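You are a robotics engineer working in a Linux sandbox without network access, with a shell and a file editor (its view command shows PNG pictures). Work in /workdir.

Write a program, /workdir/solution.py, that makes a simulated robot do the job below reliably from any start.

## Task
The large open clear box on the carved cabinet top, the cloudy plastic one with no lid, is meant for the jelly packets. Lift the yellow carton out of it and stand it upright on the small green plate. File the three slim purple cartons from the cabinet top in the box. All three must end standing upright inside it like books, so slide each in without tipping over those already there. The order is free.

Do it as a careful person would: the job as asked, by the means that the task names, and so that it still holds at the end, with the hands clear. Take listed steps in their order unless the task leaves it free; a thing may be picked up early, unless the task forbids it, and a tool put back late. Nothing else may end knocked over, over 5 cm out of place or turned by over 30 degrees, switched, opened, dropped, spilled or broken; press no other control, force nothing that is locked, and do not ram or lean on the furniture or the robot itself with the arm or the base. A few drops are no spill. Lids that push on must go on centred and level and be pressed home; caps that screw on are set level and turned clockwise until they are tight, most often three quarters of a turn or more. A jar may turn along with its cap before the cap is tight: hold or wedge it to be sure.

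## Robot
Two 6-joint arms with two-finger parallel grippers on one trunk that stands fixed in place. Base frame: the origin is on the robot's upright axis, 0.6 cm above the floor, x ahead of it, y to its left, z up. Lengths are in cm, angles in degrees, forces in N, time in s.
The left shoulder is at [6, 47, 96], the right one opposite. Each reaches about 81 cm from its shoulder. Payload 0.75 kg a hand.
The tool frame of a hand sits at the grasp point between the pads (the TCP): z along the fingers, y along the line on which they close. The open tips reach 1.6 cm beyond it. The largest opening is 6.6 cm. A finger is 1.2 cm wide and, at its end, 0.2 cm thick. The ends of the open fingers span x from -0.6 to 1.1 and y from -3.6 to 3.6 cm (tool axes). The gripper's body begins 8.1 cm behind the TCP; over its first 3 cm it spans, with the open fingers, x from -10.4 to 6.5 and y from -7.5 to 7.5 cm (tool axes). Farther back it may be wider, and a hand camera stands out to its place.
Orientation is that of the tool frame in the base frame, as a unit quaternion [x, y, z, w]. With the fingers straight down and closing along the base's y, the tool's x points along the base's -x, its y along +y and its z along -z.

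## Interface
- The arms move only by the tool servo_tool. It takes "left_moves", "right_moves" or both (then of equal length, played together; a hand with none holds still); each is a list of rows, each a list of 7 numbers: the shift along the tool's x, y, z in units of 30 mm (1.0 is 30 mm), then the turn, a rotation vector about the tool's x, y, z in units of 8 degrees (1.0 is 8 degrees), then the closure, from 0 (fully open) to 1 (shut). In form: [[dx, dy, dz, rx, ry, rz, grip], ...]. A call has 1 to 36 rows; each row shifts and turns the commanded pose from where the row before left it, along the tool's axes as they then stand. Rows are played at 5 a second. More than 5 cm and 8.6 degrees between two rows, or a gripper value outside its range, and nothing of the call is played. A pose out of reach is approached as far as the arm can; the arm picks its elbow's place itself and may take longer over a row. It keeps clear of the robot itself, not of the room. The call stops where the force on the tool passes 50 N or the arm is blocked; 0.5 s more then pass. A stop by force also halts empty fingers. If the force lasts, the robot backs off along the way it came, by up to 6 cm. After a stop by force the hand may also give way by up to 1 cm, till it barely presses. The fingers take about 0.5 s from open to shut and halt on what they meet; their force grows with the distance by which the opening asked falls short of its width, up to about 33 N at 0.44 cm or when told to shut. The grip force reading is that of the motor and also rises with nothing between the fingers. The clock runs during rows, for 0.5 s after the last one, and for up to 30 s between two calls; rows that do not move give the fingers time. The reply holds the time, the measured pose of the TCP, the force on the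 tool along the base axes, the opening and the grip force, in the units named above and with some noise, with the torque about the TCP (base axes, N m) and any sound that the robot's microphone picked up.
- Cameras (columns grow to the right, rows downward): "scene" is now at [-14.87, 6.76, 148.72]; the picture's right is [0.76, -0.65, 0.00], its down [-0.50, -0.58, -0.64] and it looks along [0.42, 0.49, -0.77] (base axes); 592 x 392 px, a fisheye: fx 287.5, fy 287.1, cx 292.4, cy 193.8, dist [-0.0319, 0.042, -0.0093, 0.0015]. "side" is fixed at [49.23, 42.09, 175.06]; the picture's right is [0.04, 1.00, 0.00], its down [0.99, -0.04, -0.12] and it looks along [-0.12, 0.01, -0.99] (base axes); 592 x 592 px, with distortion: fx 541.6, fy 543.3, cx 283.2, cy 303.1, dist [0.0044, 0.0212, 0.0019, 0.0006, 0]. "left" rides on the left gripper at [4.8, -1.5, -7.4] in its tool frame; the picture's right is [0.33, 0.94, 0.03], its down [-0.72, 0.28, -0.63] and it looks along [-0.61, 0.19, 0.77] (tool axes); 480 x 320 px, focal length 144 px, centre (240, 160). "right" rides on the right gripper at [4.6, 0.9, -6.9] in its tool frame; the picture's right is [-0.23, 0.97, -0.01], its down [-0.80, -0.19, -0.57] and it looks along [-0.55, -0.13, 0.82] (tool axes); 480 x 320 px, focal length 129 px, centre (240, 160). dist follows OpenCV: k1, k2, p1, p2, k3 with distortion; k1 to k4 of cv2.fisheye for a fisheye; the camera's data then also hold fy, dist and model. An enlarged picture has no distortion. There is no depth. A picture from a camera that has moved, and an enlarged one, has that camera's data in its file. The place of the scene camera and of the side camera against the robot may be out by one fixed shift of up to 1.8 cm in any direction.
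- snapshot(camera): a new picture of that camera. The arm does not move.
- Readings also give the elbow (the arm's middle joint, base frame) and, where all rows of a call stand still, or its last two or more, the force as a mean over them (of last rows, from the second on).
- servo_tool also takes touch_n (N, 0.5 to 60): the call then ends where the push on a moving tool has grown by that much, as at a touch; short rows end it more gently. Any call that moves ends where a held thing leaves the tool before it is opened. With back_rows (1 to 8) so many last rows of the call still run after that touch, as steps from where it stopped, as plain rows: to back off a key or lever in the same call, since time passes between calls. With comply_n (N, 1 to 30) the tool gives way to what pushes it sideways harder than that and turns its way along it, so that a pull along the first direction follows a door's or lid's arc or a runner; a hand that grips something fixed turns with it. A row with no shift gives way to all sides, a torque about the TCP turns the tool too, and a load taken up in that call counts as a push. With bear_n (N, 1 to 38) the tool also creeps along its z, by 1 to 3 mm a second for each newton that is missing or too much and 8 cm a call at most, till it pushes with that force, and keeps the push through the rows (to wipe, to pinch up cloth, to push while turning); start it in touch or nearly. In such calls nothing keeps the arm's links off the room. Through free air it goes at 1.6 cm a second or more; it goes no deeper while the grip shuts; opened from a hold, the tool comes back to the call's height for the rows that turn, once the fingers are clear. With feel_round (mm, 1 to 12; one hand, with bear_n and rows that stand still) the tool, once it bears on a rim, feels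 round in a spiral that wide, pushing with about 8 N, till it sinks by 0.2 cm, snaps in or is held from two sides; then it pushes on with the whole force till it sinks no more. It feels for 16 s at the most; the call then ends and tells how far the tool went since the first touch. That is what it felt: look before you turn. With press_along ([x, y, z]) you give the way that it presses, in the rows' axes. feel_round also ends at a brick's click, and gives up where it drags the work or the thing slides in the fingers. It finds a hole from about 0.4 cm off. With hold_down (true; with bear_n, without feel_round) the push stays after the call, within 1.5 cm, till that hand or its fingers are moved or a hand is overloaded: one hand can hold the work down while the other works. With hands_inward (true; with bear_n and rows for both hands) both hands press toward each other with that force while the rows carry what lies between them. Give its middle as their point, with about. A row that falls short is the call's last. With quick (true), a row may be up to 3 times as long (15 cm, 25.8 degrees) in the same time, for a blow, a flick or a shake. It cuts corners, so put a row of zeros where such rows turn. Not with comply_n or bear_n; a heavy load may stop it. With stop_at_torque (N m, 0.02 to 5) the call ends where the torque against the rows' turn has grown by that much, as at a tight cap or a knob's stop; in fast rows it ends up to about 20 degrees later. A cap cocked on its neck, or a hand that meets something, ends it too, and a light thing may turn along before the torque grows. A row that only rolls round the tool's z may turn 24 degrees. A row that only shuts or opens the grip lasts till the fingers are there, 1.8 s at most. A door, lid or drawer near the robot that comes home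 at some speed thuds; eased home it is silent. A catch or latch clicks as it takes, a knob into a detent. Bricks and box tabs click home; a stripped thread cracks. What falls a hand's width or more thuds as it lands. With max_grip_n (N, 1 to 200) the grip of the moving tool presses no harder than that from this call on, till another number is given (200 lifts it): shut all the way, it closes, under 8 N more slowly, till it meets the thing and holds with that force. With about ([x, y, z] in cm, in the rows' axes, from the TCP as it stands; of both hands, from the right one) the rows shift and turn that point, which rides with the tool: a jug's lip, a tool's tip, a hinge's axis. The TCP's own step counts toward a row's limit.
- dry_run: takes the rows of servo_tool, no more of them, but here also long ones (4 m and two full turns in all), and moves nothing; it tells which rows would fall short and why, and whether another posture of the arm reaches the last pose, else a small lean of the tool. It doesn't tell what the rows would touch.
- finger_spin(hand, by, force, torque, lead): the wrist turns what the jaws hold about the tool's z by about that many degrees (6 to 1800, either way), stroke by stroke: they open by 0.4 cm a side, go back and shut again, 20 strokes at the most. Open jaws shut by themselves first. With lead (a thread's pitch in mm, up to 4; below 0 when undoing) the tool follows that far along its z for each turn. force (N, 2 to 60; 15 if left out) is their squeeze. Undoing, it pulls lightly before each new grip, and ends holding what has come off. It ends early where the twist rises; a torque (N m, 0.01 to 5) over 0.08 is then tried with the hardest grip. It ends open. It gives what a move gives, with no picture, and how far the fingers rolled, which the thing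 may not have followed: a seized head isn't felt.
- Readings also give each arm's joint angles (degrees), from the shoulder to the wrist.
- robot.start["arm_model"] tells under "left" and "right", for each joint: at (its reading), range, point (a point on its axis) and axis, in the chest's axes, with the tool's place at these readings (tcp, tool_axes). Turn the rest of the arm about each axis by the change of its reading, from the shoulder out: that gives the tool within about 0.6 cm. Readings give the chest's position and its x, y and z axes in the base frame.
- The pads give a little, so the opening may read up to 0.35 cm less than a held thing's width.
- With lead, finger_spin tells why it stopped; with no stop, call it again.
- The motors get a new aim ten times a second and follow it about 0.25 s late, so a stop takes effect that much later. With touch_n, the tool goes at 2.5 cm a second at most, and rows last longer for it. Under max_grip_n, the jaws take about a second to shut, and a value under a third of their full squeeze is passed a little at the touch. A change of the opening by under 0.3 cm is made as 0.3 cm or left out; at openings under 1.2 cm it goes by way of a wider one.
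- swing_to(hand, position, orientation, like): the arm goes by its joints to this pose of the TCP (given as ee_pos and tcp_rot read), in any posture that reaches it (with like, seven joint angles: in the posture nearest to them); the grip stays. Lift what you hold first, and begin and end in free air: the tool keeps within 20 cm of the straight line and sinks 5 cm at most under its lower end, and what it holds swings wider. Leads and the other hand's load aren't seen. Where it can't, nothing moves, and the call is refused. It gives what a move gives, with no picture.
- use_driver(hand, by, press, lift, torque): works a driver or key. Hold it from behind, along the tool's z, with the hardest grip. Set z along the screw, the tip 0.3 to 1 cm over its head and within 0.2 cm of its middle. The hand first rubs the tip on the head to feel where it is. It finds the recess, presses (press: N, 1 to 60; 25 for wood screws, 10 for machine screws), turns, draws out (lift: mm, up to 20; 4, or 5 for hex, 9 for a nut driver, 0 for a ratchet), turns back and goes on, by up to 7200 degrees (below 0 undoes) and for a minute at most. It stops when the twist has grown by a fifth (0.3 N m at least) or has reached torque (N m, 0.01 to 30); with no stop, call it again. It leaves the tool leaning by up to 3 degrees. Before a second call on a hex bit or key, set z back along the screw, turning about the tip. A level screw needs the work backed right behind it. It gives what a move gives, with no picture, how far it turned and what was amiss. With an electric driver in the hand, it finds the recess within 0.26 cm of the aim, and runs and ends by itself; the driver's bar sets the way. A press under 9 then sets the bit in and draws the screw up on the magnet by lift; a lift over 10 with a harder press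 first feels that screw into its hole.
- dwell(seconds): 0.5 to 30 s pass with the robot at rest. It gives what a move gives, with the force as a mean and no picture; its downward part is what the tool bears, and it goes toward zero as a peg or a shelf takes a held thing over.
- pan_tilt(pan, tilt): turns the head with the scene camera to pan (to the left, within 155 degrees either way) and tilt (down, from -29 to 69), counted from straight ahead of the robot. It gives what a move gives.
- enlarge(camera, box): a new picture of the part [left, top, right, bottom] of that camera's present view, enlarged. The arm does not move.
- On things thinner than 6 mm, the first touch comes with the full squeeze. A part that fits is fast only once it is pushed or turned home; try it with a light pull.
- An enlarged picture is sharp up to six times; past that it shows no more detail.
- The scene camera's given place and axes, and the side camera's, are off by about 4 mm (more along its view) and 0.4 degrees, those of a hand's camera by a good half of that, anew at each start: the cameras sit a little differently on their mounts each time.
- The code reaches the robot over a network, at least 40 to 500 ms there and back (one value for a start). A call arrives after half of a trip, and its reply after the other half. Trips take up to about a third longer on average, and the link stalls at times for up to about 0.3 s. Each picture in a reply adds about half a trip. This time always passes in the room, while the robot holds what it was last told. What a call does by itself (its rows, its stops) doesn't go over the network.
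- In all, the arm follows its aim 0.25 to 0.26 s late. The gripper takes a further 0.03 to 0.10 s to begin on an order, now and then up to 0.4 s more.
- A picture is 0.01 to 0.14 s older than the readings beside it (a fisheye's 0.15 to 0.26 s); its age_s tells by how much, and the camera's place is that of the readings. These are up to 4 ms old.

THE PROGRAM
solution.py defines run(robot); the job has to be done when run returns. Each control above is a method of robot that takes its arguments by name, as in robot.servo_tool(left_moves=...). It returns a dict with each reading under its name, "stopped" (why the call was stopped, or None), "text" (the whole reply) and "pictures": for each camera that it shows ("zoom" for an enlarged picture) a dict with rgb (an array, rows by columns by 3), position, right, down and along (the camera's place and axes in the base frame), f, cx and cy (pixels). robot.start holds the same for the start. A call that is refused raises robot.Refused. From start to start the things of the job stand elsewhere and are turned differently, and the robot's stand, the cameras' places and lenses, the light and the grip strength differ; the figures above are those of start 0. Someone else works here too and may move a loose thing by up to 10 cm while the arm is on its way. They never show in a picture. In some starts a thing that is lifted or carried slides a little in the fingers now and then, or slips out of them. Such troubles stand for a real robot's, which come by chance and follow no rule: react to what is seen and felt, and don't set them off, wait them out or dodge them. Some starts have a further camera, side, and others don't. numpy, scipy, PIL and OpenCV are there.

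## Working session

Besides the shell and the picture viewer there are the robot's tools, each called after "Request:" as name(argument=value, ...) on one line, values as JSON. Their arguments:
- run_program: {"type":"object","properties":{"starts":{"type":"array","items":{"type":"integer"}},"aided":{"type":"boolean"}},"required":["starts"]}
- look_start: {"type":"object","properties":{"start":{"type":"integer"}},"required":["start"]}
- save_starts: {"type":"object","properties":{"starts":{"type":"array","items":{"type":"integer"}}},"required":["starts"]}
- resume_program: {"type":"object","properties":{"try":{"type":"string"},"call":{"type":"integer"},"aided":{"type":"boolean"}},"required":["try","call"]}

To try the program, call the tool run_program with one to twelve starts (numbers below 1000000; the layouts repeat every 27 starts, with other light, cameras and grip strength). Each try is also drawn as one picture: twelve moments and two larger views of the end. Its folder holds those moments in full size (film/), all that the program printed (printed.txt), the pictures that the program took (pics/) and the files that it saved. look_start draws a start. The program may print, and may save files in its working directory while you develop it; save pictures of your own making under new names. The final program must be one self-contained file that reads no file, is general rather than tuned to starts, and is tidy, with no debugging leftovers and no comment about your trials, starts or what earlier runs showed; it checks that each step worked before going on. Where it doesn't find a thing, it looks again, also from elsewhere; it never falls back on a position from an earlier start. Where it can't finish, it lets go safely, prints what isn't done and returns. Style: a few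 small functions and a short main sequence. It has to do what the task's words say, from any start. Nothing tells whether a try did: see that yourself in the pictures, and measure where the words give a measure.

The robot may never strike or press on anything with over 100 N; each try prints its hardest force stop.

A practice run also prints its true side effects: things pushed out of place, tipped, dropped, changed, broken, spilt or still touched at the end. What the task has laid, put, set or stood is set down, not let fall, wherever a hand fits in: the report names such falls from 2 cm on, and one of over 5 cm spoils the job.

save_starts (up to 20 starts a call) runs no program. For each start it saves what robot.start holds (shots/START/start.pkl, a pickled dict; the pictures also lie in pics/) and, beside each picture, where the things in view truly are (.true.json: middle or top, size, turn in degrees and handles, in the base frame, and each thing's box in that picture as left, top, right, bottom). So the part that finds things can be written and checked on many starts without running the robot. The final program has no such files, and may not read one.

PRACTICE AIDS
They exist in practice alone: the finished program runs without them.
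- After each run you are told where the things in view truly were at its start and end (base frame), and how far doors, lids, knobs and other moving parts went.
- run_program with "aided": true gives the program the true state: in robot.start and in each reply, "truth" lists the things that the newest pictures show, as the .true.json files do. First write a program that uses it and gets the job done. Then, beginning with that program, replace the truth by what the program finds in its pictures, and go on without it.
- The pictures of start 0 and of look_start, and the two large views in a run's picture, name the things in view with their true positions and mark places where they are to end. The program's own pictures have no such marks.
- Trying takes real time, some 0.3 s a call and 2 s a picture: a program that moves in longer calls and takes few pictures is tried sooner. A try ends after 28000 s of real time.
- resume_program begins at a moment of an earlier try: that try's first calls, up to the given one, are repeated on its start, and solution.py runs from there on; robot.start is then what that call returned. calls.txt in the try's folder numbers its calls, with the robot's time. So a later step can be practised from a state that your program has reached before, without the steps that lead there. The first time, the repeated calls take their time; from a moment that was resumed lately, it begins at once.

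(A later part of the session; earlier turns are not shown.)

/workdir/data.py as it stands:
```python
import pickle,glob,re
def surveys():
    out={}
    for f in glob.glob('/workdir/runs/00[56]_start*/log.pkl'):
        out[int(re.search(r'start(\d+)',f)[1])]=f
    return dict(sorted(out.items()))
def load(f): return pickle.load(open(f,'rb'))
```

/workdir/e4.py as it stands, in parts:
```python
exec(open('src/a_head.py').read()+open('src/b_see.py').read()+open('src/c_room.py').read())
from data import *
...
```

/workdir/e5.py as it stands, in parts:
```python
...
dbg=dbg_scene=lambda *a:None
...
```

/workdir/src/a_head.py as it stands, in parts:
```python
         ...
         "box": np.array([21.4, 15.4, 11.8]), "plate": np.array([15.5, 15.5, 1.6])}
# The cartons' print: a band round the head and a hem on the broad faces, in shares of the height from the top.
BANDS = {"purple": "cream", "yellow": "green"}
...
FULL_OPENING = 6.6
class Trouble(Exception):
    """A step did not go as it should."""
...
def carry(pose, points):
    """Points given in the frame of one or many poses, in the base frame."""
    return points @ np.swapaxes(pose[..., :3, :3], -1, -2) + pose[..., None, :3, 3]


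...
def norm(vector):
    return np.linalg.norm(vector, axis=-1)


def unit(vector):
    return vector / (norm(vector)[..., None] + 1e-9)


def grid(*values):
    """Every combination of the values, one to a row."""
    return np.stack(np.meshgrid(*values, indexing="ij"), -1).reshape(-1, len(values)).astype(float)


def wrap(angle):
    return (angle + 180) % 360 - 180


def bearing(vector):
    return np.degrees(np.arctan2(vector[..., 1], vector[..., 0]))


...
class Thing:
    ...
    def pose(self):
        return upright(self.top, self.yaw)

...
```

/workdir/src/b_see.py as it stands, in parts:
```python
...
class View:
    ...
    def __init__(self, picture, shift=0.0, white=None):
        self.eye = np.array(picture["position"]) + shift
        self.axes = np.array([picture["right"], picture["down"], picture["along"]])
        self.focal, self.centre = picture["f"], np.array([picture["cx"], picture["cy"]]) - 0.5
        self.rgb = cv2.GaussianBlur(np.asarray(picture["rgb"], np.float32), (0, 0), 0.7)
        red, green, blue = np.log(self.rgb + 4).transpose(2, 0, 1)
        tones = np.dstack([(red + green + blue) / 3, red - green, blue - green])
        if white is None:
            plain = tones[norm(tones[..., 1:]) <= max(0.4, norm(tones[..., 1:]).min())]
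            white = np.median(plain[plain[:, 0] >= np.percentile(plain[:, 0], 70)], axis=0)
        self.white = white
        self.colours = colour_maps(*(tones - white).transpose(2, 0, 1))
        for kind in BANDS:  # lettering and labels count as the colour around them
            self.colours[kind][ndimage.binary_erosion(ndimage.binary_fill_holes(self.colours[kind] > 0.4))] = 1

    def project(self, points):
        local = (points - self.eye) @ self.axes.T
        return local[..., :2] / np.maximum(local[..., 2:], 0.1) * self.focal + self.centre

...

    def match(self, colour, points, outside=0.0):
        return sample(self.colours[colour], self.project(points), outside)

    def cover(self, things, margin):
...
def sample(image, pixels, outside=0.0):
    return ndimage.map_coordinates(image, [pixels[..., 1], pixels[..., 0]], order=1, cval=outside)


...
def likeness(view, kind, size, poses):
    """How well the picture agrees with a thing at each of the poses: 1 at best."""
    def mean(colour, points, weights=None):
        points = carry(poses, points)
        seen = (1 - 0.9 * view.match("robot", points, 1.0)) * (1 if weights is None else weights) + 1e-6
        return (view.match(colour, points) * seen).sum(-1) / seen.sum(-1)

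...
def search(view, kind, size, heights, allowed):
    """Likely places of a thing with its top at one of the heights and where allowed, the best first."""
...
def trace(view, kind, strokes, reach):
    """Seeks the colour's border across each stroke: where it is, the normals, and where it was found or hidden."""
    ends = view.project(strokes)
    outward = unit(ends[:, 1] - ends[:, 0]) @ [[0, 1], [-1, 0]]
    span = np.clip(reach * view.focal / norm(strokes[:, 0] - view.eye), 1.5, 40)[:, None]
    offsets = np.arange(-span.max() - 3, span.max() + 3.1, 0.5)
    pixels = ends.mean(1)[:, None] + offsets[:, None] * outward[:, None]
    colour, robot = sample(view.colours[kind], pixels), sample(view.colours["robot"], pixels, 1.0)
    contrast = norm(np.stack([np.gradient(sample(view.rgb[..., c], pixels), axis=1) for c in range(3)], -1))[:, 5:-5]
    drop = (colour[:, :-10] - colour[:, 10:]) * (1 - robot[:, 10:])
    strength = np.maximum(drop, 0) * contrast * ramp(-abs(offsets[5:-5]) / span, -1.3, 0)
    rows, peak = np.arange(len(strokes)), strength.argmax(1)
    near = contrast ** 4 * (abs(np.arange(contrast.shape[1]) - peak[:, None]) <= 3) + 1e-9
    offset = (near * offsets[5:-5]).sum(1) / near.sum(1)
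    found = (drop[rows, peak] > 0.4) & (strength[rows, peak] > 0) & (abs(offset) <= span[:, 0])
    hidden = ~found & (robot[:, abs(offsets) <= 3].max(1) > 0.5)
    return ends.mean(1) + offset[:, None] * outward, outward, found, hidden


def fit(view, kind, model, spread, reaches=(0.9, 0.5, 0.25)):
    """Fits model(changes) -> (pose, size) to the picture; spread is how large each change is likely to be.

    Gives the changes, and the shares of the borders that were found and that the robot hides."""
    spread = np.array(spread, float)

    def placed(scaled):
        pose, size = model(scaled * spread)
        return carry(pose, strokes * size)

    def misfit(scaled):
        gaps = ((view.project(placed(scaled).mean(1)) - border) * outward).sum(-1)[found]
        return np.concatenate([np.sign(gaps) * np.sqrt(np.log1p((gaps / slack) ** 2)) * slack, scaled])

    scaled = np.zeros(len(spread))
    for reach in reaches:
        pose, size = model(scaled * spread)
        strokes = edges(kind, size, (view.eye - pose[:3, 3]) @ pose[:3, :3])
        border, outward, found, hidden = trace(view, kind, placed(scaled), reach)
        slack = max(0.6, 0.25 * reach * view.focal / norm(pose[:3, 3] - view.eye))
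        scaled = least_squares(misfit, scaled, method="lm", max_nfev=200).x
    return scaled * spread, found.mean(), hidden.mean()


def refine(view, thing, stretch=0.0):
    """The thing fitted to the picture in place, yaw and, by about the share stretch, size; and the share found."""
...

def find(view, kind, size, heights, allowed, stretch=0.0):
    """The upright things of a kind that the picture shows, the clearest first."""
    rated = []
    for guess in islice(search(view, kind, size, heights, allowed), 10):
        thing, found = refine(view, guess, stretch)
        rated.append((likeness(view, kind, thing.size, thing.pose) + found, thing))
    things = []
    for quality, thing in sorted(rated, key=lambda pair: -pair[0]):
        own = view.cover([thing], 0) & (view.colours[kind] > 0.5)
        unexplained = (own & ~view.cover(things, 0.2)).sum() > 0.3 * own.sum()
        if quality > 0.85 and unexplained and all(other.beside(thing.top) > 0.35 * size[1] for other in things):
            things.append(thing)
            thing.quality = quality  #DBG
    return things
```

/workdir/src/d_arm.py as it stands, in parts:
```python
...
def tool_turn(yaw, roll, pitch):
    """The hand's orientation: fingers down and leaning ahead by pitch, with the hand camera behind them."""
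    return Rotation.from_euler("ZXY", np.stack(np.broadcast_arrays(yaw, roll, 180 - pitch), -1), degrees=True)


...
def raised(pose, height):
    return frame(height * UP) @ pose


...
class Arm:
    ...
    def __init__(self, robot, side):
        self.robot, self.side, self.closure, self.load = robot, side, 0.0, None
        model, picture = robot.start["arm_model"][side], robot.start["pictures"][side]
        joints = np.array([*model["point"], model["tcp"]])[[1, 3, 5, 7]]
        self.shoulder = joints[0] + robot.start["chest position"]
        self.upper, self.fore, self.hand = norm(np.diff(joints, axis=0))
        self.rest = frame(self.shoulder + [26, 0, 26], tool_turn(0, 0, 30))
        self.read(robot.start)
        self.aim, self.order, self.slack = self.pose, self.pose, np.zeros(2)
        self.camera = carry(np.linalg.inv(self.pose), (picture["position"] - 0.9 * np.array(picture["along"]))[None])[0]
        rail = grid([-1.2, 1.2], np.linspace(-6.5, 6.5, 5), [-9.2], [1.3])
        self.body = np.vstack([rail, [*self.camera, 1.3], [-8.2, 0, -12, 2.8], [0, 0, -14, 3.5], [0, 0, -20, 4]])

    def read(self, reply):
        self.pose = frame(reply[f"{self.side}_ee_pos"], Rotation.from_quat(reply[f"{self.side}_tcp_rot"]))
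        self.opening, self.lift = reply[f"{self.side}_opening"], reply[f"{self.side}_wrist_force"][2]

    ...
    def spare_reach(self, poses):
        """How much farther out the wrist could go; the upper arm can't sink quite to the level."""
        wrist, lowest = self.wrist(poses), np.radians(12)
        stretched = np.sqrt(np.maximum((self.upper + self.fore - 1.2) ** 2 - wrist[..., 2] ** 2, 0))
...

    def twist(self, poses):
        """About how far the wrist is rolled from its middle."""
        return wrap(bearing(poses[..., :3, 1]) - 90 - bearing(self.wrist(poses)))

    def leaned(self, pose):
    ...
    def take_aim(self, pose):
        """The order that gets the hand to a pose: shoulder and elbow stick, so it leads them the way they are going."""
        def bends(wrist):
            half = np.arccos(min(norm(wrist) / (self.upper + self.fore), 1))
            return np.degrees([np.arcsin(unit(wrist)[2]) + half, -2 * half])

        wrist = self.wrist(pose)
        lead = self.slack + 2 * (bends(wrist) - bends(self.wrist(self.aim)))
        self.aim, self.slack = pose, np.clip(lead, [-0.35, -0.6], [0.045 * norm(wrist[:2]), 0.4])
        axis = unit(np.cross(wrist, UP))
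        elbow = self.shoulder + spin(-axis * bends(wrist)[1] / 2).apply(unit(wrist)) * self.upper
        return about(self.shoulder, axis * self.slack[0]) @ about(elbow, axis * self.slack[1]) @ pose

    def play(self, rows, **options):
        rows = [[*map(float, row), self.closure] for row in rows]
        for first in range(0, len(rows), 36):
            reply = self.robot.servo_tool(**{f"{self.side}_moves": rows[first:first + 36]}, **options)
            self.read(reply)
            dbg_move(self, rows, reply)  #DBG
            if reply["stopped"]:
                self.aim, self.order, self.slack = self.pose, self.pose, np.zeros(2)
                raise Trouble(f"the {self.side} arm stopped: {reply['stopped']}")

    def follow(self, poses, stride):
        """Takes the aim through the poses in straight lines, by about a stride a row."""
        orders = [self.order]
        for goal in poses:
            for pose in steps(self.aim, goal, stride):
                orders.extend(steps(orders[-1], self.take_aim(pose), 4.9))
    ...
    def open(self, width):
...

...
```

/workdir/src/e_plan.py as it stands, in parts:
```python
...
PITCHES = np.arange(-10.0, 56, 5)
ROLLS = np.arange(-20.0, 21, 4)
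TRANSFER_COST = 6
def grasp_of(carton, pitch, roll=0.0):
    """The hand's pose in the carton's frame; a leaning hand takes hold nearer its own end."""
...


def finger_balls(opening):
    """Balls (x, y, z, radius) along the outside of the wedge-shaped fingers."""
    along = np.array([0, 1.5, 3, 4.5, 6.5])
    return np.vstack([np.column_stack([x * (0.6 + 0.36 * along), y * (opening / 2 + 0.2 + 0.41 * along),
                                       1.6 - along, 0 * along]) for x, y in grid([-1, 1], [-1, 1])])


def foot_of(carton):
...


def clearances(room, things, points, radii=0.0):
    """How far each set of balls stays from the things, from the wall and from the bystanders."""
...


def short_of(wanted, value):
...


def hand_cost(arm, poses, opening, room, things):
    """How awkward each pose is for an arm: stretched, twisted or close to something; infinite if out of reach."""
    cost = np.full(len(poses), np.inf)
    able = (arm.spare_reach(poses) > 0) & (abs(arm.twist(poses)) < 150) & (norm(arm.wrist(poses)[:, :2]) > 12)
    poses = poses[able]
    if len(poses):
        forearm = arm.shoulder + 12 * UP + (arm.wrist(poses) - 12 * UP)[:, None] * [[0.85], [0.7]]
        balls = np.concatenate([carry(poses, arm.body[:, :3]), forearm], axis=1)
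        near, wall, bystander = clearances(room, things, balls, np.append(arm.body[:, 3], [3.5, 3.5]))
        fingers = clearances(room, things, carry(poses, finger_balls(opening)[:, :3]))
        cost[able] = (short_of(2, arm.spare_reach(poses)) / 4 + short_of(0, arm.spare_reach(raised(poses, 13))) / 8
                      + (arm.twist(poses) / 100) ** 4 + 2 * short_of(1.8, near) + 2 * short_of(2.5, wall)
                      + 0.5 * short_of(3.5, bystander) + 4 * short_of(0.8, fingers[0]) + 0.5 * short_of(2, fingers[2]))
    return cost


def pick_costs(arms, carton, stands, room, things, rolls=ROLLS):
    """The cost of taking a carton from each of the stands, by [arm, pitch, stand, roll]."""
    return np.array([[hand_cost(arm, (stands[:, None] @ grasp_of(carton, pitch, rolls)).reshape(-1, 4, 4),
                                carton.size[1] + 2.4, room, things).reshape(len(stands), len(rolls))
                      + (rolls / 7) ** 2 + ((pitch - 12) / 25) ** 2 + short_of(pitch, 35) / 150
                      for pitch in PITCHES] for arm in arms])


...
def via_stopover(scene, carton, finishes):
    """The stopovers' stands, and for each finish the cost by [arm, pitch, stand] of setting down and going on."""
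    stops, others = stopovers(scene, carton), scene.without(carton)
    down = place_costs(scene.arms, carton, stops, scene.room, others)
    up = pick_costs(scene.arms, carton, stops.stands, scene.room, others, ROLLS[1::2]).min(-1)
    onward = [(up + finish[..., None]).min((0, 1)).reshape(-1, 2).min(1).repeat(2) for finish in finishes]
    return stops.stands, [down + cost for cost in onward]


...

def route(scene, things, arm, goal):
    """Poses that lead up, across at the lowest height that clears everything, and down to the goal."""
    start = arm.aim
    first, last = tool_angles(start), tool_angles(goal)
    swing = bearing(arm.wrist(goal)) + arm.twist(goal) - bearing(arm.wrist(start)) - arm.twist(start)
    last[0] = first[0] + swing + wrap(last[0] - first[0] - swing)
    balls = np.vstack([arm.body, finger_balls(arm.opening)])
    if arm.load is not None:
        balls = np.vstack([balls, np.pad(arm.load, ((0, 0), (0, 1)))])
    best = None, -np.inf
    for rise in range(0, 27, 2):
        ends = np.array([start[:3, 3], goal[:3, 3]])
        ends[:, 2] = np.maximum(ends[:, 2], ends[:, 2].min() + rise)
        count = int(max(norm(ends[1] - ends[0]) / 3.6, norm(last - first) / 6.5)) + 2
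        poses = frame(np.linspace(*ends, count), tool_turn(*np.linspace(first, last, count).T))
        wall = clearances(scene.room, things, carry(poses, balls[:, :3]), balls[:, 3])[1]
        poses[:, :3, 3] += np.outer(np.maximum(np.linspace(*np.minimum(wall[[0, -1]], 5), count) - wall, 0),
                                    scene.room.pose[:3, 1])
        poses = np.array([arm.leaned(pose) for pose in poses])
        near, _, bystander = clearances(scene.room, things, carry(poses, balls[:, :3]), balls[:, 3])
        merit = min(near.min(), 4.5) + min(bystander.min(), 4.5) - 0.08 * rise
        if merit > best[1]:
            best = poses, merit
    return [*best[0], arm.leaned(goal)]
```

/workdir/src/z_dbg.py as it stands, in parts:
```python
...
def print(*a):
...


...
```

View /workdir/tmp/m.png

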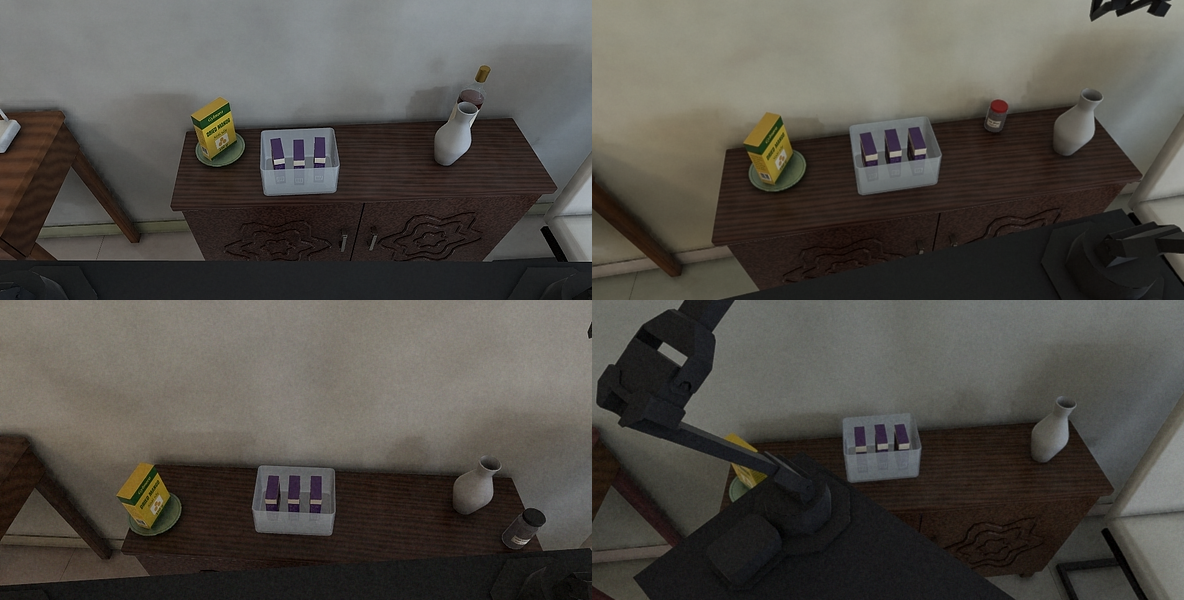

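```bash
cd /workdir && cp -r src tmp/src_010 && python3 - <<'E'
import re
def sub(f,a,b,n=1):
    s=open(f).read();assert s.count(a)>=1,(f,a);assert n==0 or s.count(a)==n,(f,a,s.count(a));open(f,'w').write(s.replace(a,b))
A,B,D,P='src/a_head.py','src/b_see.py','src/d_arm.py','src/e_plan.py'
sub(A,'''# The cartons' print''','''COUNTS = {"yellow": 1, "box": 1, "plate": 1, "purple": 3}
# The cartons' print''')
# ---- seeing
sub(B,'''self.colours[kind] > 0.4))] = 1
''','''self.colours[kind] > 0.4))] = 1
        in_front = np.max([self.colours[name] for name in ("robot", "yellow", "purple")], axis=0)
        self.hiding = {kind: self.colours["robot"] if kind in BANDS else in_front for kind in COUNTS}
''')
sub(B,'''    def match(self, colour, points, outside=0.0):
        return sample(self.colours[colour], self.project(points), outside)
''','''    def match(self, colour, points):
        return sample(self.colours[colour], self.project(points))

    def hides(self, thing):
        """Whether the place of the thing's top shows neither the thing nor what would be behind it."""
        top = carry(thing.pose, grid([-0.3, -0.1, 0.1, 0.3], [-0.3, 0, 0.3], [0]) * thing.size)
        return np.max([self.match(colour, top) for colour in (thing.kind, "wood", "wall")], axis=0).mean() < 0.6
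''')
sub(B,'''view.match("robot", points, 1.0))''','''sample(view.hiding[kind], view.project(points), 1.0))''')
sub(B,'''colour, robot = sample(view.colours[kind], pixels), sample(view.colours["robot"], pixels, 1.0)''','''colour, hiding = sample(view.colours[kind], pixels), sample(view.hiding[kind], pixels, 1.0)''')
sub(B,'(1 - robot[:, 10:])','(1 - hiding[:, 10:])');sub(B,'(robot[:, abs(offsets)','(hiding[:, abs(offsets)')
sub(B,'and that the robot hides.','and that are hidden.')
sub(B,'''def find(view, kind, size, heights, allowed, stretch=0.0):
    """The upright things of a kind that the picture shows, the clearest first."""
    rated = []
    for guess in islice(search(view, kind, size, heights, allowed), 10):
        thing, found = refine(view, guess, stretch)
        rated.append((likeness(view, kind, thing.size, thing.pose) + found, thing))
''','''def find(view, kind, size, heights, allowed, stretch=0.0, former=()):
    """The upright things of a kind that the picture shows, the clearest first; former places count for a little more."""
    rated = []
    for guess in [*former, *islice(search(view, kind, size, heights, allowed), 10)]:
        thing, found = refine(view, replace(guess, size=size), stretch)
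        rated.append((likeness(view, kind, thing.size, thing.pose) + found * (1.25 if guess in former else 1), thing))
''')
# ---- arm
sub(D,'''        self.body = np.vstack([rail, [*self.camera, 1.3], [-8.2, 0, -12, 2.8], [0, 0, -14, 3.5], [0, 0, -20, 4]])
''','''        bracket = np.linspace([*self.camera, 1.3], [2, 0, -12, 0.4], 3)
        self.body = np.vstack([rail, bracket, [-8.2, 0, -12, 2.8], [0, 0, -14, 3.5], [0, 0, -20, 4]])
''')
sub(D,'''    def twist(self, poses):
        """About how far the wrist is rolled from its middle."""
        return wrap(bearing(poses[..., :3, 1]) - 90 - bearing(self.wrist(poses)))
''','''    def bends(self, poses):
        """The upper arm's slope, and the forearm's against it."""
        wrist = self.wrist(poses)
        half = np.arccos(np.minimum(norm(wrist) / (self.upper + self.fore), 1))
        return np.degrees([np.arcsin(unit(wrist)[..., 2]) + half, -2 * half])

    def wrist_joints(self, poses):
        """The forearm's roll, the wrist's bend and the hand's roll."""
        forearm = tool_turn(bearing(self.wrist(poses)), 0, 90 + self.bends(poses).sum(0))
        return (forearm.inv() * Rotation.from_matrix(poses[..., :3, :3])).as_euler("ZYZ", degrees=True).T
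''')
sub(D,'''        def bends(wrist):
            half = np.arccos(min(norm(wrist) / (self.upper + self.fore), 1))
            return np.degrees([np.arcsin(unit(wrist)[2]) + half, -2 * half])

        wrist = self.wrist(pose)
        lead = self.slack + 2 * (bends(wrist) - bends(self.wrist(self.aim)))
''','''        wrist, bends = self.wrist(pose), self.bends(pose)
        lead = self.slack + 2 * (bends - self.bends(self.aim))
''')
sub(D,'bends(wrist)[1] / 2','bends[1] / 2')
sub(D,'''            if reply["stopped"]:
                self.aim, self.order, self.slack = self.pose, self.pose, np.zeros(2)
                raise Trouble(f"the {self.side} arm stopped: {reply['stopped']}")
''','''            if reply["stopped"]:
                self.aim, self.order, self.slack = self.pose, self.pose, np.zeros(2)
                raise Trouble(f"the {self.side} arm {reply['stopped']}")
        if "out of reach" in reply["text"]:
            short, self.aim = norm(self.aim[:3, 3] - self.pose[:3, 3]), self.pose
            self.order = self.take_aim(self.pose)
            if short > 2.5:
                raise Trouble(f"the {self.side} arm doesn't get there")
''')
# ---- planning
sub(P,'ROLLS = np.arange(-20.0, 21, 4)','ROLLS = np.arange(-32.0, 33, 4)')
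sub(P,'along = np.array([0, 1.5, 3, 4.5, 6.5])','along = np.array([0, 1.5, 3, 4.2, 5.4, 6.5])')
sub(P,'''    able = (arm.spare_reach(poses) > 0) & (abs(arm.twist(poses)) < 150) & (norm(arm.wrist(poses)[:, :2]) > 12)
    poses = poses[able]
    if len(poses):
''','''    able = (arm.spare_reach(poses) > 0) & (norm(arm.wrist(poses)[:, :2]) > 12)
    poses = poses[able]
    if len(poses):
        swivel, bend, twist = abs(arm.wrist_joints(poses))
        strain = (short_of(2, arm.spare_reach(poses)) / 4 + short_of(0, arm.spare_reach(raised(poses, 13))) / 8
                  + (swivel / 75) ** 4 + short_of(18, bend) / 20 + (twist / 110) ** 4)
''')
sub(P,'''        cost[able] = (short_of(2, arm.spare_reach(poses)) / 4 + short_of(0, arm.spare_reach(raised(poses, 13))) / 8
                      + (arm.twist(poses) / 100) ** 4 + 2 * short_of(1.8, near) + 2 * short_of(2.5, wall)
                      + 0.5 * short_of(3.5, bystander) + 4 * short_of(0.8, fingers[0]) + 0.5 * short_of(2, fingers[2]))
''','''        closeness = (2 * short_of(1.8, near) + 30 * short_of(0.3, near) + 2 * short_of(2.5, wall)
                     + 0.5 * short_of(3.5, bystander) + 4 * short_of(0.8, fingers[0]) + 0.5 * short_of(2, fingers[2]))
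        cost[able] = np.where((swivel < 115) & (bend > 7) & (twist < 160), strain + closeness, np.inf)
''')
sub(P,'''    return np.array([[hand_cost(arm, (stands[:, None] @ grasp_of(carton, pitch, rolls)).reshape(-1, 4, 4),
                                carton.size[1] + 2.4, room, things).reshape(len(stands), len(rolls))
                      + (rolls / 7) ** 2 + ((pitch - 12) / 25) ** 2 + short_of(pitch, 35) / 150
''','''    swung = carry(stands[:, None] @ grasp_of(carton, 0, rolls) @ np.linalg.inv(grasp_of(carton, 0)), foot_of(carton))
    play = (FULL_OPENING - carton.size[1]) / 2 + grasp_of(carton, 0)[2, 3] * np.tan(np.radians(abs(rolls)))
    askew = (rolls / 7) ** 2 + 20 * short_of(0.7, play) + 4 * short_of(1, clearances(room, things, swung)[0])
    return np.array([[hand_cost(arm, (stands[:, None] @ grasp_of(carton, pitch, rolls)).reshape(-1, 4, 4),
                                carton.size[1] + 2.4, room, things).reshape(askew.shape)
                      + askew + ((pitch - 12) / 25) ** 2 + short_of(pitch, 35) / 150
''')
sub(P,'''by [arm, pitch, stand, roll]."""''','''by [arm, pitch, stand, roll].

    A rolled hand reaches farther, but has less play round the carton and swings its foot aside as it shuts."""''')
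sub(P,'ROLLS[1::2]','ROLLS[4:-4:2]')
sub(P,'''    swing = bearing(arm.wrist(goal)) + arm.twist(goal) - bearing(arm.wrist(start)) - arm.twist(start)
    last[0] = first[0] + swing + wrap(last[0] - first[0] - swing)
''','''    for angles, pose in ((first, start), (last, goal)):  # the hand can't roll on past facing its own shoulder
        angles[0] = bearing(arm.wrist(pose)) + wrap(angles[0] - bearing(arm.wrist(pose)))
''')
sub(P,'def route(scene, things, arm, goal):','def route(scene, arm, goal):')
sub(P,'clearances(scene.room, things, carry(poses, balls','clearances(scene.room, scene.things, carry(poses, balls',2)
E
cat e5.py; python3 - <<'E'
import re,glob
for f in sorted(glob.glob('/workdir/runs/*/dbg.txt')):
    for l in open(f):
        if 'out of reach' in l and 'start8' not in f and 'start14' not in f: print(f[14:28],l[:260].strip())
E
```

```text
import sys
exec(''.join(open(f'src/{n}.py').read() for n in('a_head','b_see','c_room','d_arm','e_plan','f_job')))
from data import *
from tru import truth,start
import time
np.set_printoptions(precision=1,suppress=True,linewidth=200)
dbg=dbg_scene=lambda *a:None
class Rb: pass
for s,f in surveys().items():
    if sys.argv[1:] and str(s) not in sys.argv[1:]:continue
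    L=load(f);l=[l for l in L if l[0]=='wide'][0];T=truth(s%27)
    rb=Rb();rb.start=start(s%27);sc=Scene(rb)
    g=lambda n:[t for t in T if t['name'].startswith(n) and len(t['size'])==3]
    j=g('jelly')[0];sc.level=j['foot_top_z'][0];k=np.array(j['size'])[[0,0,2]]/USUAL['purple'][[0,0,2]]
    sc.sizes={a:b*k for a,b in USUAL.items()};sc.overview=View(l[2]);t0=time.time();sc.survey(False);t1=time.time()
    sc.rescale(1,np.append(g('dried')[0]['centre'][:2]-sc.yellow.top[:2],0));sc.survey(False)
    out=[f'{s} {sc.missing()} q{min(t.quality for t in sc.purple):.2f} {sc.box.quality:.2f} {sc.plate.quality:.2f} {t1-t0:.1f}s'];tm=0
    for i in range(10):
        c=sc.left_to_do()
        if not c:break
        t0=time.time()
        try:t=plan(sc,c)
        except Trouble as e: out.append(str(e));break
        tm=max(tm,time.time()-t0)
        th=[x for x in sc.without() if x.top is t.carton.top][0]
        th.top=t.stand[:3,3].copy();th.yaw=bearing(t.stand[:3,0])
        w='B%+.0f'%(wrap(2*(th.yaw-sc.box.yaw-90))/2) if sc.box.holds(th) else 'P' if sc.plate.holds(th) else 'R(%.0f,%.0f)'%tuple(th.top[:2])
        out.append(f'{th.kind[0]}{t.arm.side[0].upper()} p{t.pitch:.0f} r{t.roll:.0f} {w} c{t.cost-6:.1f}')
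    print(' | '.join(out),f'{tm:.1f}s')
010_start11/db mv #12 l 19 [45.81  4.58 91.75] lag [0.13 0.9  1.19] F [-15.9, 23.4, -0.1] 6.6 26.5  left hand out of reach, approached as far as the arm can: row 17 (row 17: the arm would meet the other arm; short by 0.6 cm and 0.0 degrees)
```

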